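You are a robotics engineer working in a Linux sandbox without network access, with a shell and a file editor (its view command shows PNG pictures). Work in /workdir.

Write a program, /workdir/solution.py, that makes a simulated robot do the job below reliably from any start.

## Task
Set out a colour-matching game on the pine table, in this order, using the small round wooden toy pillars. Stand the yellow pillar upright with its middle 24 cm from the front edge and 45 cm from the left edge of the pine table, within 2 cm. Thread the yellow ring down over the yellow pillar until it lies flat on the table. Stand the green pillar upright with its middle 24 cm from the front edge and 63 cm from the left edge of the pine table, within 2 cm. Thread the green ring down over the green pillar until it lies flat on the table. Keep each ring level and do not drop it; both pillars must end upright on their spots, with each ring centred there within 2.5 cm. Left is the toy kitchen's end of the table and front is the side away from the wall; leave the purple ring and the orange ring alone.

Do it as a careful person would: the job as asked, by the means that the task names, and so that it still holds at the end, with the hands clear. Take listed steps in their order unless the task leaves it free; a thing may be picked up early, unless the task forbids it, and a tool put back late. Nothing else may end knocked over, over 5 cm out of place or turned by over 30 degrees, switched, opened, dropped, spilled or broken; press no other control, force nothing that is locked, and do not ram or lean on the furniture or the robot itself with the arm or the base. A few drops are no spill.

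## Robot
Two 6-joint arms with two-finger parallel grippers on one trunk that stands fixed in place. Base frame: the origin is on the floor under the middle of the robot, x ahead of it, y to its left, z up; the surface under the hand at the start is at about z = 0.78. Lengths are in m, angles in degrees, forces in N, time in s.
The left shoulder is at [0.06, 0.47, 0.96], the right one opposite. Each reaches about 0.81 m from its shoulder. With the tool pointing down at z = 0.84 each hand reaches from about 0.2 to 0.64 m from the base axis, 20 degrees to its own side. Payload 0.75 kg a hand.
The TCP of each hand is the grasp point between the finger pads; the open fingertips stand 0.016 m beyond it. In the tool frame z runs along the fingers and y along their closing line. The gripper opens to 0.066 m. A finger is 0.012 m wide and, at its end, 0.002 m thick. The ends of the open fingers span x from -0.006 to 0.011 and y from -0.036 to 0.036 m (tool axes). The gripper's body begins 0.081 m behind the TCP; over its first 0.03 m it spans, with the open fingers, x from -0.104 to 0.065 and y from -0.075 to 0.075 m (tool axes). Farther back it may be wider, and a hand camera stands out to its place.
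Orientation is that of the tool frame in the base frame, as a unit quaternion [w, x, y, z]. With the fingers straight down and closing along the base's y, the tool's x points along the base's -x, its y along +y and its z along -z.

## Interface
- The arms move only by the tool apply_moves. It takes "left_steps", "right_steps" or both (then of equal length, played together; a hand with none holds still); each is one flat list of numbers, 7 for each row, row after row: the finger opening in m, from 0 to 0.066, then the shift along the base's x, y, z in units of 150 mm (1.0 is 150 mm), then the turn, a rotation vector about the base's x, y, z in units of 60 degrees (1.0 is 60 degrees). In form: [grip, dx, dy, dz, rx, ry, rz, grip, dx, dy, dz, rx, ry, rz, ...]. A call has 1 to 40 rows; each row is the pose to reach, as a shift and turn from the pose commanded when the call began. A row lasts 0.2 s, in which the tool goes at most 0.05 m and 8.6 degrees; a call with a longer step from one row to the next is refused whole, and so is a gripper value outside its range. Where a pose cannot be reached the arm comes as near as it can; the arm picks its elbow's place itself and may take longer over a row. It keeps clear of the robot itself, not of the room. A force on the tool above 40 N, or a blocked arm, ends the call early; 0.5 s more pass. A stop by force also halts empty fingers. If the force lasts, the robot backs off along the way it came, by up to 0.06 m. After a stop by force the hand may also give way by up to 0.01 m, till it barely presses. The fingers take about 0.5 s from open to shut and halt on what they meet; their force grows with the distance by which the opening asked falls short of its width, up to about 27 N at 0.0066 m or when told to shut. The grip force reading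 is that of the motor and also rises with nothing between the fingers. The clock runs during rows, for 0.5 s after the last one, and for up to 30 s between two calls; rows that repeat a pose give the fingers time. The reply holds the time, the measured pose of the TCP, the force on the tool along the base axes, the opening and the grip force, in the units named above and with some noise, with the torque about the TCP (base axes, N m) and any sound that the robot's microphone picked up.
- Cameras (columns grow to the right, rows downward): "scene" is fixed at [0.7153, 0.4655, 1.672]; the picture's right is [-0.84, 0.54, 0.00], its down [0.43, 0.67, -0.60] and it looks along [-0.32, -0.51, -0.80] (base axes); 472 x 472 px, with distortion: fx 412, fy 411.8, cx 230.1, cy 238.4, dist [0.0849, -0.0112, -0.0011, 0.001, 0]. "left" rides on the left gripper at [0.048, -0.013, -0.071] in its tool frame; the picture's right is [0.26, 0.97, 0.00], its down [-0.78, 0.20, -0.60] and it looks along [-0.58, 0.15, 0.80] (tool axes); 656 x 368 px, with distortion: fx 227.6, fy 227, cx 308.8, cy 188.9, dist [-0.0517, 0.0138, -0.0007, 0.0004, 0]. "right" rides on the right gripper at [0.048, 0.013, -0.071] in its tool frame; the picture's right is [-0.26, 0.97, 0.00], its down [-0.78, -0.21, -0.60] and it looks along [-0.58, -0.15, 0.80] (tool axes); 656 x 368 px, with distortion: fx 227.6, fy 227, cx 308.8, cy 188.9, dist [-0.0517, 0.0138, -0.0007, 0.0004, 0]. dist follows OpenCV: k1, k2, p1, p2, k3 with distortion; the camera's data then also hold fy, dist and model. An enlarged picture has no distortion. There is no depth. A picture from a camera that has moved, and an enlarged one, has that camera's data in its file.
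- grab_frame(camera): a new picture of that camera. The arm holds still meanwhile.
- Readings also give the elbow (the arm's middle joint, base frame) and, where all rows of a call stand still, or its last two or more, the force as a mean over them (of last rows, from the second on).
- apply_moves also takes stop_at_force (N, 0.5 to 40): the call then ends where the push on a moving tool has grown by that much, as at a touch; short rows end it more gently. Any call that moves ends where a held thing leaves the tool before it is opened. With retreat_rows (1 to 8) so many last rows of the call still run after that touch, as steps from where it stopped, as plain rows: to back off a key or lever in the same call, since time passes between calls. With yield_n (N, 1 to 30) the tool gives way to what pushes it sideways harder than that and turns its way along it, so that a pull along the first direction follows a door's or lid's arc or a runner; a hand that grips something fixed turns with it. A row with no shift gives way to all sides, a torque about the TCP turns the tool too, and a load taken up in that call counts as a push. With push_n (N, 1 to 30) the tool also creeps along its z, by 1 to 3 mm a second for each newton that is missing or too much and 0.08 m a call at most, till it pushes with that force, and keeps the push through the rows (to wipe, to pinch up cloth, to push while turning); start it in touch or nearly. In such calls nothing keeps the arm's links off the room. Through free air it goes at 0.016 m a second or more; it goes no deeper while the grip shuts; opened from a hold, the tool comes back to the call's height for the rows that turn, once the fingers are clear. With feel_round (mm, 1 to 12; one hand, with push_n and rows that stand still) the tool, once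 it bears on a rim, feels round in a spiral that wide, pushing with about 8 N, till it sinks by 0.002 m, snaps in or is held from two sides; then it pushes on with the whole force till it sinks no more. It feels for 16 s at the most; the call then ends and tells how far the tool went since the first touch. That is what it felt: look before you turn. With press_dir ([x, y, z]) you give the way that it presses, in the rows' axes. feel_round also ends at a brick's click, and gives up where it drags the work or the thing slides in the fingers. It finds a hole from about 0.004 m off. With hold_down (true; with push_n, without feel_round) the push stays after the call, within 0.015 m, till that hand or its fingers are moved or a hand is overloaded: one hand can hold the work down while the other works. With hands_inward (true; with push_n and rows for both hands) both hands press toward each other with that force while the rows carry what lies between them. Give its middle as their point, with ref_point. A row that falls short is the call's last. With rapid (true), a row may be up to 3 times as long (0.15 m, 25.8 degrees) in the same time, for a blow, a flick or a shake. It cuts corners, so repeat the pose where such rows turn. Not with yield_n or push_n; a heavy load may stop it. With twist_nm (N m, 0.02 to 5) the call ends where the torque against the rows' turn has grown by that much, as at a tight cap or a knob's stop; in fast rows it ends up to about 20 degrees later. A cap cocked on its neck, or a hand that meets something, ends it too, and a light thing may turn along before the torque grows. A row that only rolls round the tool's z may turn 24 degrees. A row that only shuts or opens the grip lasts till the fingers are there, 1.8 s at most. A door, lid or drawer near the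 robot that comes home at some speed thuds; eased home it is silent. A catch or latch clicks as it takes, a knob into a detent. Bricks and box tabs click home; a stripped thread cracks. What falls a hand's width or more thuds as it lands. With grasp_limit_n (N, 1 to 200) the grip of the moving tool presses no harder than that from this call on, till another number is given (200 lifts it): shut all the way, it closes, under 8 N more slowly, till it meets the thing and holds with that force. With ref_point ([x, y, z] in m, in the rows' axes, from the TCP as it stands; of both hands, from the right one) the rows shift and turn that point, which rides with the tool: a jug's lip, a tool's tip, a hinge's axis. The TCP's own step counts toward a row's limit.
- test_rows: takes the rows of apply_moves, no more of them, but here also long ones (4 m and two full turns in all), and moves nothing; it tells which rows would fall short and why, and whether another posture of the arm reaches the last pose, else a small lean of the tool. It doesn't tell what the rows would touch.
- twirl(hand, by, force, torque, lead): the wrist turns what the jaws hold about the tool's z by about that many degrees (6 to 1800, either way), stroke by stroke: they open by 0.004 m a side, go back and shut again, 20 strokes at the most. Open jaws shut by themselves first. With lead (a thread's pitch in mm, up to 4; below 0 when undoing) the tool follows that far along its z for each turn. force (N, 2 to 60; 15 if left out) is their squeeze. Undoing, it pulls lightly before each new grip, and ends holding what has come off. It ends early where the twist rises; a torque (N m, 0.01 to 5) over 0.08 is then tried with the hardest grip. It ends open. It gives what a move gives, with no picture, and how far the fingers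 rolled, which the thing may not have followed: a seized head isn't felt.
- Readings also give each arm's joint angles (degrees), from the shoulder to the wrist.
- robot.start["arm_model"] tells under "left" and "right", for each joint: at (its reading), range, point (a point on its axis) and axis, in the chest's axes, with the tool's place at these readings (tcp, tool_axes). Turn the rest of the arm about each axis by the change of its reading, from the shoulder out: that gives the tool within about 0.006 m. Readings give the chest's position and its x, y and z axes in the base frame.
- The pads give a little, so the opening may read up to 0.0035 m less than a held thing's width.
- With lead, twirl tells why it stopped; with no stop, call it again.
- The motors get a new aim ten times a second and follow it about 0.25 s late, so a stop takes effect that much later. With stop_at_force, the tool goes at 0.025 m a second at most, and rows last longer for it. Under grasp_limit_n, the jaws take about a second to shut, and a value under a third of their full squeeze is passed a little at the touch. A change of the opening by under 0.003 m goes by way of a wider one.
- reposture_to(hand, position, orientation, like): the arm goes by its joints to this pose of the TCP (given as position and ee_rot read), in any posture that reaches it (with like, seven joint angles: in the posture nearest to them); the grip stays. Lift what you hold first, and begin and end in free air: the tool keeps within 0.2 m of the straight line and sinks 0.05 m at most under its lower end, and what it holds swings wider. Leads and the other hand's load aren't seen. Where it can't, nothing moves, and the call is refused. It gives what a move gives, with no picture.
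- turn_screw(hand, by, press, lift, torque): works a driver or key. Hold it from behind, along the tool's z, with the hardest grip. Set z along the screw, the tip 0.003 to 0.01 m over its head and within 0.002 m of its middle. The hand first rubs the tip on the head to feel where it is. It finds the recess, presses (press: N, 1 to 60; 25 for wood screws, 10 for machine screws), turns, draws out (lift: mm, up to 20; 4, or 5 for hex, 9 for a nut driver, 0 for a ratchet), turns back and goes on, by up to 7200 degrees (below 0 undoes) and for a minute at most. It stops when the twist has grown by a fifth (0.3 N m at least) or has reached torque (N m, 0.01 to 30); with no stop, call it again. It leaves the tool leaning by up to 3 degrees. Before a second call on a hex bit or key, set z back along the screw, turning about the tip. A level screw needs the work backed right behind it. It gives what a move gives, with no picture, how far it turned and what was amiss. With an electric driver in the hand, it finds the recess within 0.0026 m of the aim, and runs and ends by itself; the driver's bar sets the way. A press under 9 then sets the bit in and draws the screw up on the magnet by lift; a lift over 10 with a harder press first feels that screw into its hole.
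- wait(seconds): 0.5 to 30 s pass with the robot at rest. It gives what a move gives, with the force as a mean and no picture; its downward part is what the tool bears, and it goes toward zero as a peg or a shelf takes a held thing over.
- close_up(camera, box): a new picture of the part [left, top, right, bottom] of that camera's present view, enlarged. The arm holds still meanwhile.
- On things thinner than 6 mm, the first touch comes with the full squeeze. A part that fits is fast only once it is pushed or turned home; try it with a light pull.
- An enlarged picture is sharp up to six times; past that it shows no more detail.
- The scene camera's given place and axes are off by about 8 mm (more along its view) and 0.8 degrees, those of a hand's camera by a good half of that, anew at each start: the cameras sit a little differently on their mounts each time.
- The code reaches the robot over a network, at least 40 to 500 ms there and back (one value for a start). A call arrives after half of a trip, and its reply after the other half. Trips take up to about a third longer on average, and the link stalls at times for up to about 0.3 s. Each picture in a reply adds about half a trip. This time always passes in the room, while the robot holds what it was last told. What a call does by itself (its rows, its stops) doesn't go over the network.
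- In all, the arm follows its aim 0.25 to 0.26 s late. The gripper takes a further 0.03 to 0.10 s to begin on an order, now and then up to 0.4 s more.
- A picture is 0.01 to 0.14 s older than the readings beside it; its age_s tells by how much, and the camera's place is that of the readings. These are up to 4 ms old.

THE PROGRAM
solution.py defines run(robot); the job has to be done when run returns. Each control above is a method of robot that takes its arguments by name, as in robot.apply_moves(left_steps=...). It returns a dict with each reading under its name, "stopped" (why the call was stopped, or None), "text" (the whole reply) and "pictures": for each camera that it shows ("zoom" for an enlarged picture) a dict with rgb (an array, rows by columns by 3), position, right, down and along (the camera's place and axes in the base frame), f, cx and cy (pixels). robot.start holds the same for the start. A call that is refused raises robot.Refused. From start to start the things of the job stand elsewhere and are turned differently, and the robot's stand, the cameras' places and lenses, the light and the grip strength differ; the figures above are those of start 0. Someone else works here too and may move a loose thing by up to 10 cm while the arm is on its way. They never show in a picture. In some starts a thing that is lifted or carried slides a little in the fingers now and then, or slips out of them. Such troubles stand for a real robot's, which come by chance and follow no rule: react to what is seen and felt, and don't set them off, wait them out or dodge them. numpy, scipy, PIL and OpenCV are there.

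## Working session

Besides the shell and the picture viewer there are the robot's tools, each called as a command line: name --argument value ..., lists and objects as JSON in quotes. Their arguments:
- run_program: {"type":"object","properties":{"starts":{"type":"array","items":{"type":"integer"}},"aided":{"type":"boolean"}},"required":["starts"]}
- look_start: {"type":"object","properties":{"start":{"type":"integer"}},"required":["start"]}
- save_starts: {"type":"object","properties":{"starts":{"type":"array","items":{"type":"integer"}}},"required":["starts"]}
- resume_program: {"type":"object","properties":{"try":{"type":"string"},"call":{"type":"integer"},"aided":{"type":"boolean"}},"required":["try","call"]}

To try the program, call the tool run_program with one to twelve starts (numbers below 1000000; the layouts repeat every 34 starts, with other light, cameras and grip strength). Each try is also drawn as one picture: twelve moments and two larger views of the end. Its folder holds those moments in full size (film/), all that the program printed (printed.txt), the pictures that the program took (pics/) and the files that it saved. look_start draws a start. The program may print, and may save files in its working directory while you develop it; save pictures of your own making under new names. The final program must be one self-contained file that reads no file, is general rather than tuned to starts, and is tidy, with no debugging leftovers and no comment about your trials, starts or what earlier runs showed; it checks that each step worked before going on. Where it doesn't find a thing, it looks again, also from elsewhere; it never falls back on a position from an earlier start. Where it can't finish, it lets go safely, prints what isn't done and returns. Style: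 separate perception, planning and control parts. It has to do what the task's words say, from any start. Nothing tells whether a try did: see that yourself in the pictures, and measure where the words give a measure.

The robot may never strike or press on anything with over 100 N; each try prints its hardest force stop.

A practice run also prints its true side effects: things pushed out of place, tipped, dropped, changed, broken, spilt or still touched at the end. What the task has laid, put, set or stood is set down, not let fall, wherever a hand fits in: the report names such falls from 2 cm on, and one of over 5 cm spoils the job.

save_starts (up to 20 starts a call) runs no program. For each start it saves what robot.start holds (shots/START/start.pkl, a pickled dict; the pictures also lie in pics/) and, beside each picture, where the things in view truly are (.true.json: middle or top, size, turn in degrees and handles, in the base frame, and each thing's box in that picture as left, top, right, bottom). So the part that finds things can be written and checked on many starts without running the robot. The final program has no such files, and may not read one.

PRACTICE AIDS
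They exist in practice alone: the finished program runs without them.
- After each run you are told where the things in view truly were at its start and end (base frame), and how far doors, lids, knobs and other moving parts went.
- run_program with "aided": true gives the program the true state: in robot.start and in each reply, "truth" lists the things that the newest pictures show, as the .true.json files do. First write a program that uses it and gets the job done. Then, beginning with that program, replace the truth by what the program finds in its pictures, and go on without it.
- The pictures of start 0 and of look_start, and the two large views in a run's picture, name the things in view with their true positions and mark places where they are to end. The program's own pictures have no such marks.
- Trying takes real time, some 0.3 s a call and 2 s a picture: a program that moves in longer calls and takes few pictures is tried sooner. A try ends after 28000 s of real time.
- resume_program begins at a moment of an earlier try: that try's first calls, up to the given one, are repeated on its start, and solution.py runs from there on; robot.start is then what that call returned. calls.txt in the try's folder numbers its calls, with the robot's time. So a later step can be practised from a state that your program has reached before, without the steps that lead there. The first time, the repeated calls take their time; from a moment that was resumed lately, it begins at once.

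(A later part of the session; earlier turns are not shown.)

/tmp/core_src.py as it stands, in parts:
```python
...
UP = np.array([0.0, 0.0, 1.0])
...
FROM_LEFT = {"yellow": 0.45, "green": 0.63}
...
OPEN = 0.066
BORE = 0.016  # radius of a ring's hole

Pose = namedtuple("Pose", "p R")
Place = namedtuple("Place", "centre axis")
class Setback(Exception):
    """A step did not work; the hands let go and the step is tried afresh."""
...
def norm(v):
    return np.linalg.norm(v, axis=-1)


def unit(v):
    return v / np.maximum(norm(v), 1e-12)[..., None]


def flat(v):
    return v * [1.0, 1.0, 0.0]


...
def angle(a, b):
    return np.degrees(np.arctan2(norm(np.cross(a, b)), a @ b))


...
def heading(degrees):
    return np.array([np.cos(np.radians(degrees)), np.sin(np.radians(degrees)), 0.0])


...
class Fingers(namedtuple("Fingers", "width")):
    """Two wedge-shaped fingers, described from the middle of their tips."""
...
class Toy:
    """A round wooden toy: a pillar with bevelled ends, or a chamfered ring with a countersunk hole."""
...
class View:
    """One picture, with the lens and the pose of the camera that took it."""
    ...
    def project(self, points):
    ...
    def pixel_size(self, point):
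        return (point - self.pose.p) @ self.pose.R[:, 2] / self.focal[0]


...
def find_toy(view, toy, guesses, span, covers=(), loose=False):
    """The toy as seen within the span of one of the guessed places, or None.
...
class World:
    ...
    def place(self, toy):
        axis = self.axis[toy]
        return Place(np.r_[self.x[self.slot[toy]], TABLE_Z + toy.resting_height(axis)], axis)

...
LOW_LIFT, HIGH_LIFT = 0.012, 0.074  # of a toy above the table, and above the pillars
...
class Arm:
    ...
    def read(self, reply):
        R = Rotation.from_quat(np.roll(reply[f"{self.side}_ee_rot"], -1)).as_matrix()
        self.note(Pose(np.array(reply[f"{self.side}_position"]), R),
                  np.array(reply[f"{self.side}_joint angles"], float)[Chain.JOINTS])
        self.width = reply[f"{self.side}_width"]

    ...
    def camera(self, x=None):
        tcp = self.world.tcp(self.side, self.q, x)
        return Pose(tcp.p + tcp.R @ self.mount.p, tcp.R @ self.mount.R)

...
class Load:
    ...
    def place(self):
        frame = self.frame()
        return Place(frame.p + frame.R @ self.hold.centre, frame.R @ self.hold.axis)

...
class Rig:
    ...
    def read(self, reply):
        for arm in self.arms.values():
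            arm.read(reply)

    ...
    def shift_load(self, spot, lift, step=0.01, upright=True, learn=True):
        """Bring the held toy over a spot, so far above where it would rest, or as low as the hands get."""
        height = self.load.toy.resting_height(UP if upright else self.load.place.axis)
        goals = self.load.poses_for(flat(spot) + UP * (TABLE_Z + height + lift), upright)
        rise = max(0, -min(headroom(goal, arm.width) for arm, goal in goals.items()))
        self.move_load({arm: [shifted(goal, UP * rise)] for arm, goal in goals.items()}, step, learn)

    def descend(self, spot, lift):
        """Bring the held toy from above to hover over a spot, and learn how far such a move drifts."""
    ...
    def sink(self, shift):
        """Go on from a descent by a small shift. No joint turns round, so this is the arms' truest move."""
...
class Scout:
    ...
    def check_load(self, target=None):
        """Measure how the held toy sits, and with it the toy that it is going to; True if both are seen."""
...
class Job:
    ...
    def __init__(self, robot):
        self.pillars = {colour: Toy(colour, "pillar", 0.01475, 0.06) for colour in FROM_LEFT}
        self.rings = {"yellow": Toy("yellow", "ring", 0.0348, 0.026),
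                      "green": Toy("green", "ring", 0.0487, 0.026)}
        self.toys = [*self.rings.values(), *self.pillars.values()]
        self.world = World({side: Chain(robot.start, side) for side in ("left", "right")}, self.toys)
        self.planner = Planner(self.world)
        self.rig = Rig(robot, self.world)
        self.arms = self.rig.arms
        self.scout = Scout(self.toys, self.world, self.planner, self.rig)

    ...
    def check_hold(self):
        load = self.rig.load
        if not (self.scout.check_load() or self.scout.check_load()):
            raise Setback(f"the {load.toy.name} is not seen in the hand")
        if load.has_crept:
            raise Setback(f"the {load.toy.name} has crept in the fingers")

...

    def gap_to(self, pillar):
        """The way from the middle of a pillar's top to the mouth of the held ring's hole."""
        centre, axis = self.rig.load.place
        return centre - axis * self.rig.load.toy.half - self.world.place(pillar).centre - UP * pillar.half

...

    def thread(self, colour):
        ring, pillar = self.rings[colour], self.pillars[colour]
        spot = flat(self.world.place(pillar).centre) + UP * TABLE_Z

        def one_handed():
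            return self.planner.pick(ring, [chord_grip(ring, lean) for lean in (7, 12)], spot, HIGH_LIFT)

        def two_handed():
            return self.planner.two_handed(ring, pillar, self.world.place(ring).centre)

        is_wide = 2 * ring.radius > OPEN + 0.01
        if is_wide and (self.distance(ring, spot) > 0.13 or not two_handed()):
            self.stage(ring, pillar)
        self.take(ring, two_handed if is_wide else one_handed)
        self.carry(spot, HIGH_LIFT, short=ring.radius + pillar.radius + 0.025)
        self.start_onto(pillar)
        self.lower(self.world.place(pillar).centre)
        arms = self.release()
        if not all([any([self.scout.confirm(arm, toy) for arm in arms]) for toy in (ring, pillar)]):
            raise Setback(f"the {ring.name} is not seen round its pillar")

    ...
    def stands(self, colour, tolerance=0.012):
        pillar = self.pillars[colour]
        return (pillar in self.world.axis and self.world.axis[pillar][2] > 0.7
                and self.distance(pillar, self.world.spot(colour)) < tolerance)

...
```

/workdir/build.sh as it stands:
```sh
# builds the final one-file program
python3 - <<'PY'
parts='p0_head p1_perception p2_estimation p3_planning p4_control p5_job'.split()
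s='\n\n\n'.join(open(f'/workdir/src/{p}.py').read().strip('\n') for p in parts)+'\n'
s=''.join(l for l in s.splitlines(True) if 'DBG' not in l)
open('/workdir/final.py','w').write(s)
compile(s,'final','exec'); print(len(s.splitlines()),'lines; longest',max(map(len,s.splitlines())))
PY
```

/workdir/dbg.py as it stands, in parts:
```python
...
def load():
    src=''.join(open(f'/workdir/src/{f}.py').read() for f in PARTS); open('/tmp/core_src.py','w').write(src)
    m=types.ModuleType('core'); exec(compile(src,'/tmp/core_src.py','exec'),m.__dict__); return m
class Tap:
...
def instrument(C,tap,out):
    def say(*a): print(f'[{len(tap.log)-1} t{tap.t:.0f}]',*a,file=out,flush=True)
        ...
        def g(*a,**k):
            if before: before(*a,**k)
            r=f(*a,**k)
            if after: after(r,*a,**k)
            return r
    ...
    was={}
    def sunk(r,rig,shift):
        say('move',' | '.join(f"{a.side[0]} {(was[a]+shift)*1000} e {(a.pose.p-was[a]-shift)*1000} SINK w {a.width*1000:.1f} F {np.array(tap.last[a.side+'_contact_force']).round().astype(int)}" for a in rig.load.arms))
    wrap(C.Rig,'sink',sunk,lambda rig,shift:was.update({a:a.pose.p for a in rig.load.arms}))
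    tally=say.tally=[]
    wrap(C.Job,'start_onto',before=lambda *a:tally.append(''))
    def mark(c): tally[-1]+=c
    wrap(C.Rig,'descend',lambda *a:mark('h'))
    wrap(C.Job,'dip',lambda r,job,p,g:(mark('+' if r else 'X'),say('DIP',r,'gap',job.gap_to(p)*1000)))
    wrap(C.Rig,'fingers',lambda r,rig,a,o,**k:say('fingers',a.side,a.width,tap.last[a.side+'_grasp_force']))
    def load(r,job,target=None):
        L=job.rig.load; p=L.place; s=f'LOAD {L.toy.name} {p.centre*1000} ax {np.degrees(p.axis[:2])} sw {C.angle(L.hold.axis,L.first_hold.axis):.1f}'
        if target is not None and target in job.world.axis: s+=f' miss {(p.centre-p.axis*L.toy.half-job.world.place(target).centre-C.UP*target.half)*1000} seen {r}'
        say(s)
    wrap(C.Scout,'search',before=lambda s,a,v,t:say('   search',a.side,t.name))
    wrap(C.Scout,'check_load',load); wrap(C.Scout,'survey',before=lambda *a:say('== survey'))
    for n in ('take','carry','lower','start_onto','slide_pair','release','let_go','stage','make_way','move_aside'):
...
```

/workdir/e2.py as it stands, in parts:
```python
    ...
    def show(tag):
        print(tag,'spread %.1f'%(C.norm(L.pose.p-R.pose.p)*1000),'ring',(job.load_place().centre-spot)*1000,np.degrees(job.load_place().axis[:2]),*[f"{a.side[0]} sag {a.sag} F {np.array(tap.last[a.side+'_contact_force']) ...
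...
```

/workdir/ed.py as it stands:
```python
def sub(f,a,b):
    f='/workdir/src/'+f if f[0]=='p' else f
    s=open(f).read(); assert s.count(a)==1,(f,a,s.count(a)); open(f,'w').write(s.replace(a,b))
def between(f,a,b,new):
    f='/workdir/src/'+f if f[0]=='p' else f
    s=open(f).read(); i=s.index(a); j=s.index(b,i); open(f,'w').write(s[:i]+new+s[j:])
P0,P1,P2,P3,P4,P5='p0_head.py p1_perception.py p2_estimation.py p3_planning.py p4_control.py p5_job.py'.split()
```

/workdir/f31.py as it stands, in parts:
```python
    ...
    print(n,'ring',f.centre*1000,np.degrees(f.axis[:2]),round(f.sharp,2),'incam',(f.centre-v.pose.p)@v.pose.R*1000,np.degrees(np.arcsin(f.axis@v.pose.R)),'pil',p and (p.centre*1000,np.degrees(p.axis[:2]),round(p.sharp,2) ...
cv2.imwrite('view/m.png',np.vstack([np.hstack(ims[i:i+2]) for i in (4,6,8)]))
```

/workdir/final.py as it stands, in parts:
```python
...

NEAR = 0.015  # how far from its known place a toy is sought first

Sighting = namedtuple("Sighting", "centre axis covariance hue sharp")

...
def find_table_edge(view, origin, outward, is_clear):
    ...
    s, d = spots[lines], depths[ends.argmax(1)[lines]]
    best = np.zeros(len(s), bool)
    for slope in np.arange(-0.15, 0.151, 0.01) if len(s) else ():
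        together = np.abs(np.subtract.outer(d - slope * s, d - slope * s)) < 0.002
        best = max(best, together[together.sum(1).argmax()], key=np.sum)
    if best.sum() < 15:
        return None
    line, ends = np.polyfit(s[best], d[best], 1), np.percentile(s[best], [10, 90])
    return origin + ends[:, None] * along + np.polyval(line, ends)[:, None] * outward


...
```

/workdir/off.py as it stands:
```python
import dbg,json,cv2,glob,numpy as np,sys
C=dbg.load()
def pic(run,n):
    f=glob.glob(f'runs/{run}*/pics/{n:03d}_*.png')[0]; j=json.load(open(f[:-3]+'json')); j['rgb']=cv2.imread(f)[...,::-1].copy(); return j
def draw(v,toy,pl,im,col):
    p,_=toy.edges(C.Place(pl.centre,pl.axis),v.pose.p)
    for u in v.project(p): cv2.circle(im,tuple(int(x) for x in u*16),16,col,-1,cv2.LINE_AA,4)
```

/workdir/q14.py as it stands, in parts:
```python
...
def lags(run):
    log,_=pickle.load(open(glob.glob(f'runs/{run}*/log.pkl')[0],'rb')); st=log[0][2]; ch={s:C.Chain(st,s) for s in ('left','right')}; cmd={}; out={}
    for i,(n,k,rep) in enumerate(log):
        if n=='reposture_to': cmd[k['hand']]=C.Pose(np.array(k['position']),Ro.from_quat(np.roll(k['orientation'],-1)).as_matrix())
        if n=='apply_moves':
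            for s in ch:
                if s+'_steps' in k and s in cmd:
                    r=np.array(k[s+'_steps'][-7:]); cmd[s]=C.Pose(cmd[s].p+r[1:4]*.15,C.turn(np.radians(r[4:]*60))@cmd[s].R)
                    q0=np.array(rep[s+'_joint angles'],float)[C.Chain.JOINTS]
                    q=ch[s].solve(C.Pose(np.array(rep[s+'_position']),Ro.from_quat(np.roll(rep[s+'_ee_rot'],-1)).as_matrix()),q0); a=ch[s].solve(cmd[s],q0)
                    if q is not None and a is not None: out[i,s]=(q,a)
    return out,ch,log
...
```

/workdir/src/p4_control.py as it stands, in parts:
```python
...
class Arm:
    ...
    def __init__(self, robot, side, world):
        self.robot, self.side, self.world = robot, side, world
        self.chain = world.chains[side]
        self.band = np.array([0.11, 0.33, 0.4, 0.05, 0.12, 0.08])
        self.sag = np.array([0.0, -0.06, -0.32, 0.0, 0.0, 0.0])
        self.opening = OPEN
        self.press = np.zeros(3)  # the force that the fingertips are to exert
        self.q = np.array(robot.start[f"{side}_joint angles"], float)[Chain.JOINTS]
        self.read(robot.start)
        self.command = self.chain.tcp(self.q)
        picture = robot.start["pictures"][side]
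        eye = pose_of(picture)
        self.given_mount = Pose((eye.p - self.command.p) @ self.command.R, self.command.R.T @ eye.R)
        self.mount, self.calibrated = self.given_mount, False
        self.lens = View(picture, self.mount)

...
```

```bash
cd /workdir && cat > q16.py <<'E'
"""refit ring and pillar in logged close-ups: q16.py RUN colour a b [show...]"""
from off import *
import pickle
run,col,a,b=sys.argv[1],sys.argv[2],int(sys.argv[3]),int(sys.argv[4]); show=list(map(int,sys.argv[5:]))
log,fits=pickle.load(open(glob.glob(f'runs/{run}*/log.pkl')[0],'rb'))
ring=C.Toy(col,'ring',{'yellow':.0348,'green':.0487}[col],.026); pil=C.Toy(col,'pillar',.01475,.06); gp=None; ims=[]; done=set()
for n,pose,name,gs,span,cov,loose,r in fits:
    if name==pil.name and r: gp=C.Place(*gs[0])
    if not(a<=n<=b and name==ring.name and r) or n in done: continue
    done.add(n); j=log[n][2]['pictures']['zoom']; v=C.View(j,C.Pose(*pose)); g=C.Place(r[0],r[1])
    fing=[(C.Fingers(o),C.Pose(*p)) for o,p in cov if not isinstance(o,str)]
    p=C.find_toy(v,pil,[gp],.006,[(ring,g)]+fing,True); T={t['name']+str(round(t['size'][0],2)):t for t in log[n][2].get('truth',[]) if np.linalg.norm(np.array(t.get('centre',[0,0,0]))[:2]-g.centre[:2])<.03}
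    print(n,'ring',g.centre*1000,np.degrees(g.axis[:2]),'pil',*((p.centre*1000,np.degrees(p.axis[:2]),'gap',(g.centre-g.axis*.013-p.centre-p.axis*.03)*1000) if p else ()),'TRUE',*[(np.array(t['centre'])*1000).round(1).tolist()+[t['tilt']] for t in T.values()])
    if n in show:
        im=j['rgb'][...,::-1].copy(); draw(v,ring,g,im,(255,0,0))
        if p: draw(v,pil,p,im,(0,0,255))
        cv2.putText(im,str(n),(4,20),0,.8,(255,255,255),2); ims.append(cv2.resize(im,(560,320)))
if ims: cv2.imwrite('view/m.png',np.vstack([np.hstack(ims[i:i+2]) for i in range(0,len(ims),2)]))
E
python3 q16.py 040_start4 yellow 57 86 61 63 65 81
```

```text
57 ring [486.3  65.7 856.6] [ 0. -0.] pil [485.9  65.  809.9] [0.  0.6] gap [0.4 0.3 3.7] TRUE [479.0, 67.0, 810.0, 0] [478.0, 68.0, 859.0, 0]
59 ring [485.7  63.3 856.3] [-0.2  0. ] pil [485.7  64.8 809.4] [-0.1  0.3] gap [ 0.2 -1.7  4. ] TRUE [479.0, 67.0, 810.0, 0] [478.0, 66.0, 858.0, 1]
61 ring [485.6  64.5 857.3] [-0.1  0.3] pil [485.1  65.  810. ] [-0.9  0.9] gap [ 1.  -1.   4.3] TRUE [479.0, 67.0, 810.0, 0] [478.0, 67.0, 859.0, 1]
63 ring [485.8  64.6 850.6] [-1.   1.3] pil [485.6  64.9 810. ] [-0.3  0.3] gap [ 0.6 -0.8 -2.4] TRUE [479.0, 66.0, 810.0, 1] [478.0, 67.0, 852.0, 2]
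65 ring [486.3  64.3 848.8] [-5.9  6.4] pil [485.9  64.5 810.8] [ 0.6 -0.4] gap [ 1.4 -1.4 -4.9] TRUE [480.0, 65.0, 811.0, 3] [479.0, 66.0, 851.0, 9]
68 ring [484.2  64.1 857.3] [-0.8  1.3] pil [484.9  64.8 810.3] [-1.  1.] gap [ 0.  -1.5  4. ] TRUE [479.0, 66.0, 810.0, 0] [477.0, 66.0, 860.0, 2]
70 ring [484.9  65.2 855.1] [-0.2  0. ] pil [485.1  65.  810.1] [-0.6  0.3] gap [0.1 0.  2. ] TRUE [479.0, 66.0, 810.0, 0] [478.0, 67.0, 857.0, 1]
72 ring [485.4  65.  851.4] [-0.8  0.7] pil [484.8  65.2 812.6] [-0.9  0.8] gap [ 1.3 -0.8 -4.2] TRUE [479.0, 66.0, 810.0, 1] [478.0, 67.0, 853.0, 2]
75 ring [483.2  63.9 857.5] [-0.8  0.7] pil [484.9  64.7 810.9] [-0.9  0.5] gap [-1.1 -1.2  3.6] TRUE [479.0, 66.0, 810.0, 0] [476.0, 66.0, 859.0, 2]
77 ring [484.7  65.3 854.7] [-0.1  0. ] pil [485.4  64.9 810.1] [-0.5  0.1] gap [-0.4  0.4  1.6] TRUE [479.0, 66.0, 810.0, 0] [477.0, 67.0, 856.0, 1]
79 ring [485.9  65.4 851.3] [-0.1  0.2] pil TRUE [479.0, 66.0, 810.0, 0] [478.0, 67.0, 853.0, 1]
81 ring [486.2  65.1 847.8] [-3.1  3.7] pil [484.6  65.7 811.6] [-1.2  0.8] gap [ 2.9 -1.9 -6.8] TRUE [479.0, 66.0, 810.0, 0] [479.0, 66.0, 849.0, 6]
84 ring [486.1  65.4 857.1] [-0.2  0.1] pil [485.5  64.2 809.4] [0.8 1.2] gap [0.2 0.6 4.7] TRUE [479.0, 66.0, 810.0, 0] [479.0, 67.0, 859.0, 1]
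86 ring [485.5  64.2 851. ] [-1.5  1.8] pil TRUE [480.0, 65.0, 810.0, 2] [478.0, 66.0, 853.0, 3]
```

View /workdir/view/m.png

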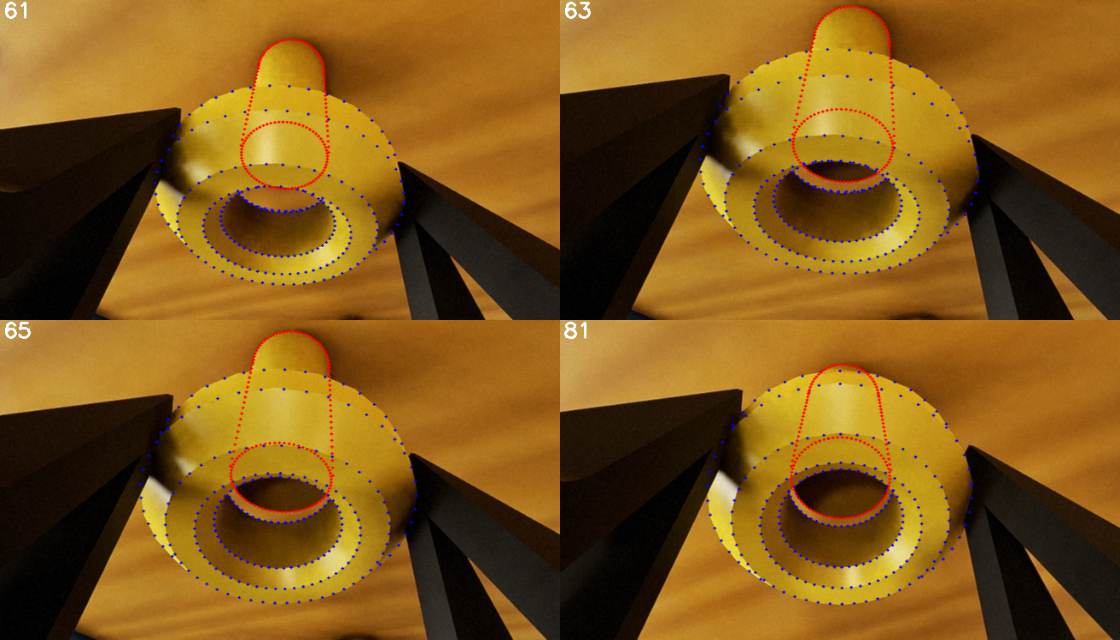

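```bash
cd /workdir && cat > q17.py <<'E'
"""height error of the held ring over its pillar, and of the pillar's free fit relative to it"""
import sys,glob,re,numpy as np
np.set_printoptions(precision=1,suppress=True,linewidth=200,sign=' ')
V=lambda s:[np.array(x.split(),float) for x in re.findall(r'\[([^\]t]*)\]',s)]
for col in ('yellow','green'):
  out=[]
  for f in sorted(sum([glob.glob(f'runs/{a}*/trace.txt') for a in sys.argv[1:]],[])):
    T=open(f).read()
    if f'== start_onto {col}' not in T: continue
    pre,part=T.split(f'== start_onto {col}')[:2]; L=part.split('==')[0].splitlines()
    r=[V(l)[-1] for l in L[4:] if f'see {col} ring' in l and 'err' in l]; p=[V(l)[-1] for l in L if f'see {col} pillar' in l and 'err' in l]
    t=[V(l)[-1][2] for l in pre.split('== take')[-1].split('fingers')[0].splitlines() if f'see {col} ring' in l and 'err' in l]
    if len(r)>1 and p: out.append((f.split('/')[1].replace('_start',':'),np.mean(r,0)[2],np.mean(p,0)[2],t[-1] if t else 9))
  print(col,'ring z err / pillar free z err / ring on table');print(' '.join(f'{a}={b:.1f}/{c:.1f}/{d:.0f}' for a,b,c,d in out)); A=np.array([o[1:3] for o in out]); print(A.mean(0).round(2),A.std(0).round(2),'rel',(A[:,0]-A[:,1]).mean().round(2),(A[:,0]-A[:,1]).std().round(2))
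E
python3 q17.py 033 034 035 037 040; for r in 31 12 17 4; do awk '/== start_onto green/{n=1} /== lower/{n=0} n&&/LOAD/{s=$0; sub(/.* sw /,"",s); split(s,a," "); printf "%s%s ", a[1], (a[2]=="miss"?"h":"")} END{print ""}' runs/040_start$r/trace.txt; done
```

```text
yellow ring z err / pillar free z err / ring on table
033:12=-0.4/1.6/-0 033:14=-1.7/0.1/1 033:16=-0.3/0.7/0 033:19=-1.4/0.1/-0 033:2=-0.6/0.4/-0 033:7=-0.7/1.3/0 034:1=-1.3/0.0/-0 034:11=-0.6/0.3/-0 034:12=-0.6/0.6/-0 034:15=-1.0/-0.5/0 034:17=-0.8/0.7/0 034:20=-1.0/-0.3/0 034:3=-1.1/-0.2/-0 034:6=-0.6/0.8/0 034:8=-0.1/1.1/-0 035:12=-0.4/0.8/0 035:17=-0.5/1.0/0 035:22=-0.8/-0.3/1 035:23=-0.4/1.7/0 035:26=-0.3/2.8/-0 035:27=-0.8/1.0/0 035:28=-0.4/2.0/-0 035:6=-0.8/1.0/0 037:31=0.0/1.3/0 040:12=-0.9/0.2/-0 040:17=-0.7/0.2/0 040:31=-0.2/0.0/-0 040:4=-1.9/-0.3/-0
[-0.7  0.7] [ 0.4  0.8] rel -1.38 0.62
green ring z err / pillar free z err / ring on table
033:14=0.6/-2.4/-0 033:16=-0.0/0.4/-1 033:19=0.4/-2.4/0 033:2=0.0/0.0/1 033:7=0.6/-0.7/1 034:1=0.5/-1.8/0 034:11=0.5/-1.0/0 034:15=0.8/-3.0/0 034:20=1.0/-1.8/-0 034:3=0.1/1.5/0 034:8=0.6/-1.7/0 035:12=0.1/-0.5/1 035:17=0.5/-1.8/-0 035:22=0.3/-0.7/-0 035:23=0.5/-1.3/0 035:26=0.5/-2.0/0 035:27=0.3/-1.1/1 035:28=0.5/-1.6/0 035:6=0.2/-0.2/-0 037:31=0.1/0.7/-0 040:12=0.2/-0.1/-0 040:17=0.3/-1.8/0 040:31=0.2/0.5/1 040:4=0.2/0.1/0
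[ 0.4 -0.9] [ 0.2  1.1] rel 1.31 1.3
0.3 0.3h 0.2h 0.6h 0.5h 0.4h 0.1 0.2 
0.5 0.4h 0.5h 0.5h 0.5h 0.8h 0.6h 0.7 0.8 
0.5 0.6h 0.3h 0.4h 0.3h 0.5 2.4h 1.2h 1.3 1.2 
0.6 1.2h 1.3h 0.8h 0.9h 1.0h 1.6h 1.7 1.8 
```

```bash
cd /workdir && cat > q18.py <<'E'
from off import *
import pickle
for col,radii in (('yellow',(.01475,.0149)),('green',(.01475,.01465))):
  out=[]
  for d in sorted(glob.glob('runs/040*')+glob.glob('runs/035_start2*')):
    log,fits=pickle.load(open(d+'/log.pkl','rb')); T=lambda n:[np.array(t['centre']) for t in log[n][2].get('truth',[]) if t['name']=='toy pillar']
    ring=C.Toy(col,'ring',{'yellow':.0348,'green':.0487}[col],.026); k=0; Z=[]
    for n,pose,name,gs,span,cov,loose,r in fits:
        if name!=col+' pillar' or not r or span>.05 or k>=4: continue
        c=[(ring if o==ring.name else C.Fingers(o) if not isinstance(o,str) else None,(C.Place if isinstance(o,str) else C.Pose)(*p)) for o,p in cov]
        if not any(o is ring and p[0][2]>.84 for o,p in c): continue
        c=[x for x in c if x[0] is not None]; v=C.View(log[n][2]['pictures']['zoom'],C.Pose(*pose)); k+=1
        f=[C.find_toy(v,C.Toy(col,'pillar',R,.06),[C.Place(*gs[0])],.006,c) for R in radii]
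        if all(f): Z.append([x.centre[2]*1000-810 for x in f])
    if Z: out.append(np.mean(Z,0))
  print(col,np.array(out).T,np.mean(out,0))
E
python3 q18.py
```

```text
yellow [[-0.1  1.1  2.9  0.9  2.1  0.1  0.5  0.3 -0.2]
 [-1.1 -0.3  1.4 -0.7  0.7 -1.1 -0.9 -0.7 -1.7]] [ 0.8 -0.5]
green [[-0.6 -0.9 -1.9 -2.  -2.1 -0.2 -1.8  0.3  0.1]
 [ 0.2 -0.1 -1.2 -1.1 -1.3  0.7 -1.   1.1  0.7]] [-1.  -0.2]
```

```bash
cd /workdir && cat > /tmp/e2.py <<'E'
import sys; sys.path.insert(0,'/workdir')
from ed import *
sub(P5,'''        self.pillars = {colour: Toy(colour, "pillar", 0.01475, 0.06) for colour in FROM_LEFT}
''','''        # Blur makes a light pillar look a little wider than a dark one.
        self.pillars = {"yellow": Toy("yellow", "pillar", 0.0149, 0.06),
                        "green": Toy("green", "pillar", 0.0146, 0.06)}
''')
between(P5,"    def gap_to(","    def thread(",'''    def gap_to(self, pillar, offset):
        """The way to the mouth of the held ring's hole, from a pillar's top shifted by the offset."""
        centre, axis = self.rig.load.place
        return centre - axis * self.rig.load.toy.half - (self.world.place(pillar).centre + UP * pillar.half + offset)

    def aim_at(self, pillar, offset):
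        """Descend with the held ring to just over a pillar, as often as it takes to arrive well aimed."""
        load, unseen = self.rig.load, 0
        for count in range(12):
            if load.has_crept:
                break
            self.rig.descend(self.world.place(pillar).centre + offset, 2 * pillar.half + offset[2] + 0.004)
            unseen = 0 if self.scout.check_load(pillar) else unseen + 1
            if unseen > 3 or not self.stands(pillar.colour):
                raise Setback(f"the {load.toy.name} is not seen over its pillar")
            gap = self.gap_to(pillar, offset)
            if (not unseen and norm(flat(gap)) < 0.0008 + 0.00015 * count and gap[2] < 0.008
                    and angle(load.place.axis, UP) < 3 + 0.2 * count):
                return
        raise Setback(f"the {load.toy.name} cannot be aimed as it sits in the fingers")

    def dip(self, pillar, offset):
        """Sink the aimed ring by small steps; return how far the whole mouth of its hole got below the top.

        A ring that lags, or swings in the fingers, has met the pillar's top and is pressed no further.
        """
        load, depth = self.rig.load, 0.0
        closing = self.gap_to(pillar, offset) * [0.5, 0.5, 1]
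        while depth < THREADED:
            hold, before = load.hold, depth
            self.rig.sink(-closing - UP * 0.0035)
            seen = self.scout.check_load()
            gap, closing, axis = self.gap_to(pillar, offset), 0, load.place.axis
            if not seen or norm(flat(gap)) > 0.003 or angle(axis, UP) > 9:
                return 0.0
            depth = -gap[2] - BORE * norm(flat(axis))
            if depth < before + 0.0017 or (depth < 0.003 and angle(hold.axis, load.hold.axis) > 0.8):
                break
        return depth

    def start_onto(self, pillar):
        """Get the top of a pillar into the held ring's hole.

        The hole is hardly wider than the arm is precise. So a ring that meets the pillar's top is
        lifted and aimed afresh, in the end a little to one side or another. Where it met the top
        also tells by how much the cameras misjudge the distance along their line of sight.
        """
        load, misjudged = self.rig.load, np.zeros(3)
        self.rig.shift_load(load.place.centre, HIGH_LIFT)
        self.check_hold()
        self.rig.shift_load(self.world.place(pillar).centre, HIGH_LIFT)
        self.scout.check_load(pillar)
        for count in range(12):
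            offset = misjudged + 0.0008 * heading(137 * count) * (count > 3)
            self.aim_at(pillar, offset)
            depth = self.dip(pillar, offset)
            if depth >= THREADED:
                return
            if abs(depth) < 0.003:
                sight = sum(unit(load.place.centre - arm.camera().p) for arm in load.arms)
                misjudged += 0.6 * np.clip(depth, -0.002, 0.002) * sight / -sight[2]
            self.rig.shift_load(load.place.centre, HIGH_LIFT, 0.004, upright=False, learn=False)
        raise Setback(f"the {load.toy.name} would not go over its pillar")

''')
sub(P0,"BORE = 0.016  # radius of a ring's hole\n","BORE = 0.016  # radius of a ring's hole\nTHREADED = 0.0045  # how far a pillar must be in the hole to guide the ring\n")
sub('/workdir/dbg.py',"(mark('+' if r else 'X'),say('DIP',r,'gap',job.gap_to(p)*1000))","(mark('+' if r>=C.THREADED else f'X({r*1000:.1f})'),say('DIP %.1f'%(r*1000),'gap',job.gap_to(p,g)*1000,'offset',g*1000))")
E
python3 /tmp/e2.py && sh build.sh && cat > q19.py <<'E'
"""table edge estimates against the truth"""
import sys,glob,re,pickle,numpy as np
np.set_printoptions(precision=0,suppress=True,linewidth=200,sign=' ')
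V=lambda s:[np.array(x.split(),float) for x in re.findall(r'\[([^\]t]*)\]',s)]
for d in sorted(sum([glob.glob(f'runs/{a}*') for a in sys.argv[1:]],[])):
    log,_=pickle.load(open(d+'/log.pkl','rb')); T=[t for _,_,r in log for t in r.get('truth') or [] if t['name']=='pine table'][0]; top=np.array(T['top'])*1000; del log
    L=open(d+'/trace.txt').read().split('== take')[0].splitlines()
    le=[V(l)[0][[1,3]].mean()-top[1]-815 for l in L if 'edge left' in l]; fe=[V(l)[0][[0,2]].mean()-top[0]+230 for l in L if 'edge front' in l]
    sp=[V(l)[-1] for l in L if ' edge ' in l][-1]-top[:2]-[10,365]; ye=[V(l)[-1] for l in L if 'see yellow ring' in l and 'err' in l][-1]; ge=[V(l)[-1] for l in L if 'see yellow pillar' in l and 'err' in l][-1]
    print(d[5:],'left',np.array(le),'front',np.array(fe),'spot err',sp,'ring err',ye[:2],'pillar err',ge[:2])
print(T)
E
python3 q19.py 035 040
```

```text
1805 lines; longest 119
035_start12 left [-8. -4. -4.] front [ 8.  6.] spot err [ 7. -7.] ring err [ 7. -0.] pillar err [ 6. -4.]
035_start17 left [-4. -7. -7.] front [ 7. -7.] spot err [ 4. -8.] ring err [ 3. -9.] pillar err [ 2. -2.]
035_start22 left [-8. -1.] front [ 17.   8.] spot err [ 3. -0.] ring err [ 2.  1.] pillar err [ 3.  4.]
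035_start23 left [-8. -2.  0.] front [-2. 15.] spot err [ 6. -1.] ring err [-1. -5.] pillar err [ 4.  4.]
035_start26 left [-5. -4. -5.] front [ 10.  11.] spot err [ 8. -6.] ring err [ 7. -6.] pillar err [ 7.  1.]
035_start27 left [-8. -4.] front [ 17.   6.] spot err [-0. -5.] ring err [-3. -2.] pillar err [-7. -0.]
035_start28 left [-5. -3. -4.] front [  5.  11.] spot err [ 9. -4.] ring err [ 9. -1.] pillar err [ 9.  1.]
035_start6 left [ 0. -0.] front [ 2.  9.] spot err [ 6.  0.] ring err [ 3.  3.] pillar err [ 4.  4.]
040_start12 left [-8. -7. -7.] front [ 8.  7.] spot err [  8. -10.] ring err [ 8. -1.] pillar err [ 7. -4.]
040_start17 left [-5. -6. -6.] front [ 7. -4.] spot err [ 5. -8.] ring err [ 5. -9.] pillar err [ 4. -0.]
040_start31 left [-60.   2.] front [-5.  4.] spot err [ 5.  2.] ring err [ 3.  9.] pillar err [  5.  10.]
040_start4 left [ 0. -0. -2.] front [ 4.  4.] spot err [ 5. -1.] ring err [  6.  15.] pillar err [ 6. -1.]
{'name': 'pine table', 'top': [0.47, -0.295, 0.78], 'size': [0.85, 0.42], 'yaw': -90.0}
```

```bash
cd /workdir && cat > q20.py <<'E'
from off import *
import pickle,re
ims=[]
for d in ('040_start12','040_start17','035_start27'):
    log,fits=pickle.load(open(f'runs/{d}/log.pkl','rb'))
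    l=[l for l in open(f'runs/{d}/trace.txt') if 'edge left' in l][0]; n=int(l[1:].split()[0]); pts=np.c_[np.array(re.findall(r'\[([^\]t]*)\]',l)[0].split(),float).reshape(2,2)/1000,[.78,.78]]
    while 'left' not in (log[n][2].get('pictures') or {}): n-=1
    pose=[f[1] for f in fits if abs(np.linalg.norm(f[1][0]-log[n][2]['pictures']['left']['position']))<.025][-1]
    j=log[n][2]['pictures']['left']; v=C.View(j,C.Pose(*pose)); u=v.project(pts).mean(0).astype(int); x0=max(0,u[0]-55); y0=max(0,u[1]-55)
    ims.append(cv2.resize(j['rgb'][y0:y0+110,x0:x0+110,::-1],(440,440),interpolation=cv2.INTER_CUBIC)); print(pose[0]*1000,pts[:,1]*1000,v.pixel_size(pts.mean(0))*1000)
cv2.imwrite('view/m.png',np.hstack(ims))
E
python3 q20.py
```

```text
[ 245.9  423.5 1171. ] [561.6 562.1] 1.7174772194575647
[ 242.3  411.9 1170.9] [565.3 565. ] 1.6937247453011735
[ 264.6  360.7 1172.6] [562.9 561.8] 1.6361027647515323
```

View /workdir/view/m.png

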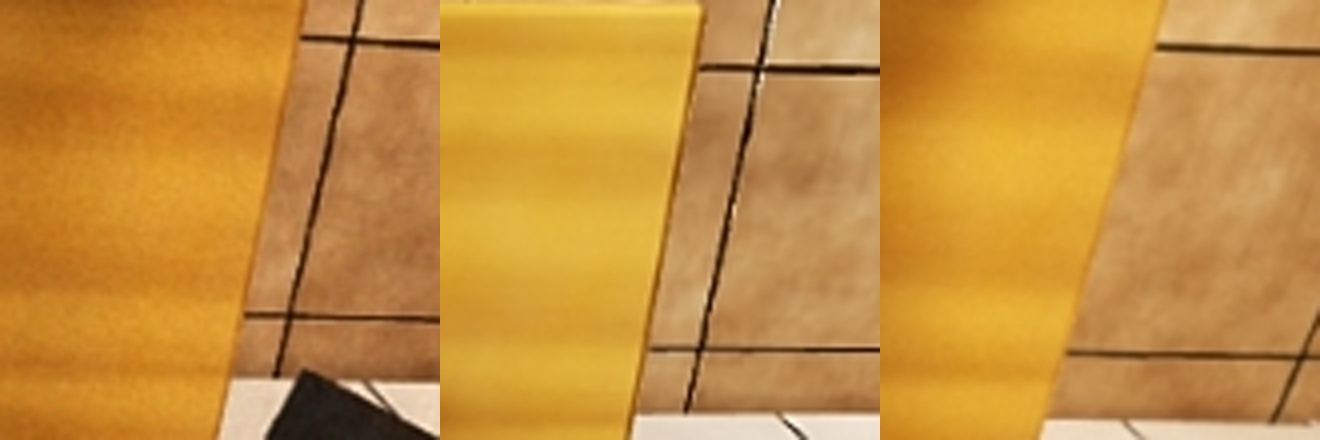

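```bash
cd /workdir && cat > /tmp/e3.py <<'E'
import sys; sys.path.insert(0,'/workdir')
from ed import *
sub(P1,"    return origin + ends[:, None] * along + np.polyval(line, ends)[:, None] * outward","    return origin + ends[:, None] * along + (np.polyval(line, ends)[:, None] + TABLE_BEVEL) * outward")
sub(P1,"NEAR = 0.015  # how far from its known place a toy is sought first\n","NEAR = 0.015  # how far from its known place a toy is sought first\nTABLE_BEVEL = 0.004  # the table's lit top ends this far inside its edge\n")
E
python3 /tmp/e3.py && sh build.sh && cat solution.py
```

```text
1806 lines; longest 119
import sys; sys.path.insert(0,'/workdir')
import dbg
def run(robot): dbg.main(robot)
```

run_program --starts '[4,5,10,14,16,24]' --aided true

```text
start 4: the program ran to its end; ended at 329 s after 188 calls; force stops 0; side effects: none; picture: runs/041_start4/film.png
truly, at the start (base frame, m): toy pillar middle [0.353, 0.044, 0.81], turned -158.0 degrees; pine table top [0.47, -0.295, 0.78], turned -90.0 degrees; stacking ring middle [0.317, 0.257, 0.793], turned 90.0 degrees; toy pillar middle [0.34, -0.031, 0.81], turned 39.0 degrees; stacking ring middle [0.28, -0.136, 0.793], turned -96.0 degrees; letter block X middle [0.447, -0.4, 0.799], turned -90.0 degrees
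truly, at the end (base frame, m): toy pillar middle [0.476, 0.069, 0.81], turned -145.0 degrees; pine table top [0.47, -0.295, 0.78], turned -90.0 degrees; stacking ring middle [0.476, 0.068, 0.793], turned 1.0 degrees; toy pillar middle [0.477, -0.106, 0.81], turned 23.0 degrees; stacking ring middle [0.478, -0.106, 0.793], turned -109.0 degrees; letter block W middle [0.347, -0.48, 0.799], turned -90.0 degrees; letter block X middle [0.447, -0.4, 0.799], turned -90.0 degrees; letter block Y middle [0.467, -0.48, 0.799], turned -90.0 degrees; letter block V middle [0.516, -0.383, 0.799], turned -90.0 degrees; board book middle [0.387, -0.61, 0.788], turned -84.0 degrees; board book middle [0.607, -0.35, 0.788], turned -90.0 degrees; wax crayon middle [0.6, -0.57, 0.786], turned -87.0 degrees; wax crayon middle [0.59, -0.6, 0.786], turned -92.0 degrees; wax crayon middle [0.58, -0.63, 0.786], turned -83.0 degrees; toy car middle [0.679, 0.41, 0.802], turned -60.0 degrees; wax crayon middle [0.57, -0.66, 0.786], turned -87.0 degrees
dips hhX(1.0)h+ hh+ calls 189 time 328.5 cpu 29

start 5: the program ran to its end; ended at 262 s after 191 calls; force stops 0; side effects: none; picture: runs/041_start5/film.png
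truly, at the start (base frame, m): toy pillar middle [0.4, 0.019, 0.81], turned 68.0 degrees; pine table top [0.47, -0.295, 0.78], turned -90.0 degrees; stacking ring middle [0.277, 0.223, 0.793], turned -11.0 degrees; toy pillar middle [0.406, -0.046, 0.81], turned 145.0 degrees; stacking ring middle [0.48, -0.237, 0.793], turned 103.0 degrees; letter block X middle [0.486, -0.4, 0.799], turned -90.0 degrees; letter block V middle [0.556, -0.383, 0.799], turned -90.0 degrees; letter block W middle [0.386, -0.48, 0.799], turned -90.0 degrees; letter block Y middle [0.506, -0.48, 0.799], turned -90.0 degrees; board book middle [0.646, -0.35, 0.788], turned -90.0 degrees
truly, at the end (base frame, m): toy pillar middle [0.475, 0.068, 0.81], turned 81.0 degrees; pine table top [0.47, -0.295, 0.78], turned -90.0 degrees; stacking ring middle [0.476, 0.067, 0.793], turned 1.0 degrees; toy pillar middle [0.476, -0.108, 0.81], turned 149.0 degrees; stacking ring middle [0.475, -0.107, 0.793], turned 117.0 degrees; letter block W middle [0.386, -0.48, 0.799], turned -90.0 degrees; letter block X middle [0.486, -0.4, 0.799], turned -90.0 degrees; letter block Y middle [0.506, -0.48, 0.799], turned -90.0 degrees; letter block V middle [0.556, -0.383, 0.799], turned -90.0 degrees; board book middle [0.426, -0.61, 0.788], turned -84.0 degrees; board book middle [0.646, -0.35, 0.788], turned -90.0 degrees; wax crayon middle [0.6, -0.57, 0.786], turned -87.0 degrees; wax crayon middle [0.59, -0.6, 0.786], turned -92.0 degrees; wax crayon middle [0.58, -0.63, 0.786], turned -83.0 degrees; toy car middle [0.679, 0.41, 0.802], turned -60.0 degrees; wax crayon middle [0.57, -0.66, 0.786], turned -87.0 degrees
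dips hhX(0.3)hh+ hhhh+ calls 192 time 261.7 cpu 33

start 10: the program ran to its end; ended at 239 s after 175 calls; force stops 0; side effects: none; picture: runs/041_start10/film.png
truly, at the start (base frame, m): toy pillar middle [0.383, 0.074, 0.81], turned -11.0 degrees; pine table top [0.47, -0.295, 0.78], turned -90.0 degrees; stacking ring middle [0.326, 0.186, 0.793], turned 41.0 degrees; toy pillar middle [0.369, -0.023, 0.81], turned -70.0 degrees; stacking ring middle [0.331, -0.198, 0.793], turned -147.0 degrees; letter block X middle [0.465, -0.4, 0.799], turned -90.0 degrees; letter block V middle [0.535, -0.383, 0.799], turned -90.0 degrees; letter block W middle [0.365, -0.48, 0.799], turned -90.0 degrees; board book middle [0.625, -0.35, 0.788], turned -90.0 degrees; letter block Y middle [0.485, -0.48, 0.799], turned -90.0 degrees
truly, at the end (base frame, m): toy pillar middle [0.477, 0.064, 0.81], turned -11.0 degrees; pine table top [0.47, -0.295, 0.78], turned -90.0 degrees; stacking ring middle [0.477, 0.063, 0.793], turned 41.0 degrees; toy pillar middle [0.48, -0.109, 0.81], turned -88.0 degrees; stacking ring middle [0.48, -0.108, 0.793], turned -144.0 degrees; letter block W middle [0.365, -0.48, 0.799], turned -90.0 degrees; letter block X middle [0.465, -0.4, 0.799], turned -90.0 degrees; letter block Y middle [0.485, -0.48, 0.799], turned -90.0 degrees; letter block V middle [0.535, -0.383, 0.799], turned -90.0 degrees; board book middle [0.405, -0.61, 0.788], turned -84.0 degrees; board book middle [0.625, -0.35, 0.788], turned -90.0 degrees; wax crayon middle [0.6, -0.57, 0.786], turned -87.0 degrees; wax crayon middle [0.59, -0.6, 0.786], turned -92.0 degrees; toy car middle [0.679, 0.41, 0.802], turned -60.0 degrees;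 wax crayon middle [0.58, -0.63, 0.786], turned -83.0 degrees; wax crayon middle [0.57, -0.66, 0.786], turned -87.0 degrees
dips h+ hh+ calls 176 time 238.7 cpu 31

start 14: the program ran to its end; ended at 218 s after 158 calls; force stops 0; side effects: none; picture: runs/041_start14/film.png
truly, at the start (base frame, m): toy pillar middle [0.377, 0.039, 0.81], turned -5.0 degrees; pine table top [0.47, -0.295, 0.78], turned -90.0 degrees; stacking ring middle [0.353, 0.191, 0.793], turned -163.0 degrees; toy pillar middle [0.361, -0.027, 0.81], turned -50.0 degrees; stacking ring middle [0.352, -0.176, 0.793], turned 50.0 degrees; letter block X middle [0.474, -0.4, 0.799], turned -90.0 degrees; letter block V middle [0.544, -0.383, 0.799], turned -90.0 degrees; letter block W middle [0.374, -0.48, 0.799], turned -90.0 degrees; board book middle [0.634, -0.35, 0.788], turned -90.0 degrees; letter block Y middle [0.494, -0.48, 0.799], turned -90.0 degrees
truly, at the end (base frame, m): toy pillar middle [0.475, 0.071, 0.81], turned 10.0 degrees; pine table top [0.47, -0.295, 0.78], turned -90.0 degrees; stacking ring middle [0.475, 0.07, 0.793], turned -167.0 degrees; toy pillar middle [0.477, -0.113, 0.81], turned -66.0 degrees; stacking ring middle [0.477, -0.113, 0.793], turned 51.0 degrees; letter block W middle [0.374, -0.48, 0.799], turned -90.0 degrees; letter block X middle [0.474, -0.4, 0.799], turned -90.0 degrees; letter block Y middle [0.494, -0.48, 0.799], turned -90.0 degrees; letter block V middle [0.544, -0.383, 0.799], turned -90.0 degrees; board book middle [0.414, -0.61, 0.788], turned -84.0 degrees; board book middle [0.634, -0.35, 0.788], turned -90.0 degrees; wax crayon middle [0.6, -0.57, 0.786], turned -87.0 degrees; wax crayon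 middle [0.59, -0.6, 0.786], turned -92.0 degrees; wax crayon middle [0.58, -0.63, 0.786], turned -83.0 degrees; toy car middle [0.679, 0.41, 0.802], turned -60.0 degrees; wax crayon middle [0.57, -0.66, 0.786], turned -87.0 degrees
dips h+ hh+ calls 159 time 218.4 cpu 27

start 16: the program ran to its end; ended at 276 s after 170 calls; force stops 0; side effects: none; picture: runs/041_start16/film.png
truly, at the start (base frame, m): toy pillar middle [0.355, 0.055, 0.81], turned -59.0 degrees; pine table top [0.47, -0.295, 0.78], turned -90.0 degrees; stacking ring middle [0.329, 0.156, 0.793], turned 26.0 degrees; toy pillar middle [0.361, -0.056, 0.81], turned 163.0 degrees; stacking ring middle [0.34, -0.299, 0.793], turned -16.0 degrees; letter block X middle [0.462, -0.4, 0.799], turned -90.0 degrees; letter block V middle [0.532, -0.383, 0.799], turned -90.0 degrees; letter block W middle [0.362, -0.48, 0.799], turned -90.0 degrees
truly, at the end (base frame, m): toy pillar middle [0.477, 0.067, 0.81], turned -47.0 degrees; pine table top [0.47, -0.295, 0.78], turned -90.0 degrees; stacking ring middle [0.478, 0.066, 0.793], turned 31.0 degrees; toy pillar middle [0.478, -0.108, 0.81], turned 144.0 degrees; stacking ring middle [0.478, -0.109, 0.793], turned -8.0 degrees; letter block W middle [0.362, -0.48, 0.799], turned -90.0 degrees; letter block X middle [0.462, -0.4, 0.799], turned -90.0 degrees; letter block Y middle [0.482, -0.48, 0.799], turned -90.0 degrees; letter block V middle [0.532, -0.383, 0.799], turned -90.0 degrees; board book middle [0.402, -0.61, 0.788], turned -84.0 degrees; board book middle [0.622, -0.35, 0.788], turned -90.0 degrees; wax crayon middle [0.6, -0.57, 0.786], turned -87.0 degrees; wax crayon middle [0.59, -0.6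, 0.786], turned -92.0 degrees; toy car middle [0.679, 0.41, 0.802], turned -60.0 degrees; wax crayon middle [0.58, -0.63, 0.786], turned -83.0 degrees; wax crayon middle [0.57, -0.66, 0.786], turned -87.0 degrees
dips hh+ hh+ calls 171 time 276.1 cpu 28

start 24: the program ran to its end; ended at 589 s after 413 calls; force stops 0; side effects: none; picture: runs/041_start24/film.png
truly, at the start (base frame, m): toy pillar middle [0.388, 0.043, 0.81], turned -165.0 degrees; pine table top [0.47, -0.295, 0.78], turned -90.0 degrees; stacking ring middle [0.489, 0.214, 0.793], turned -130.0 degrees; toy pillar middle [0.385, -0.011, 0.81], turned -172.0 degrees; stacking ring middle [0.293, -0.166, 0.793], turned 157.0 degrees; letter block X middle [0.469, -0.4, 0.799], turned -90.0 degrees; letter block V middle [0.539, -0.383, 0.799], turned -90.0 degrees; toy car middle [0.679, 0.41, 0.802], turned -60.0 degrees; toy van middle [0.741, 0.291, 0.802], turned -110.0 degrees; letter block W middle [0.369, -0.48, 0.799], turned -90.0 degrees
truly, at the end (base frame, m): toy pillar middle [0.476, 0.065, 0.81], turned -149.0 degrees; pine table top [0.47, -0.295, 0.78], turned -90.0 degrees; stacking ring middle [0.476, 0.065, 0.793], turned -136.0 degrees; toy pillar middle [0.478, -0.11, 0.81], turned 174.0 degrees; stacking ring middle [0.477, -0.109, 0.793], turned -127.0 degrees; letter block W middle [0.369, -0.48, 0.799], turned -90.0 degrees; letter block X middle [0.469, -0.4, 0.799], turned -90.0 degrees; letter block Y middle [0.489, -0.48, 0.799], turned -90.0 degrees; letter block V middle [0.539, -0.383, 0.799], turned -90.0 degrees; board book middle [0.409, -0.61, 0.788], turned -84.0 degrees; board book middle [0.629, -0.35, 0.788], turned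 -90.0 degrees; wax crayon middle [0.6, -0.57, 0.786], turned -87.0 degrees; wax crayon middle [0.59, -0.6, 0.786], turned -92.0 degrees; wax crayon middle [0.58, -0.63, 0.786], turned -83.0 degrees; toy car middle [0.679, 0.41, 0.802], turned -60.0 degrees; wax crayon middle [0.57, -0.66, 0.786], turned -87.0 degrees
Setback: the yellow ring has crept in the fingers.
dips  hh+ hhX(0.2)hh+ calls 414 time 589.4 cpu 77
```

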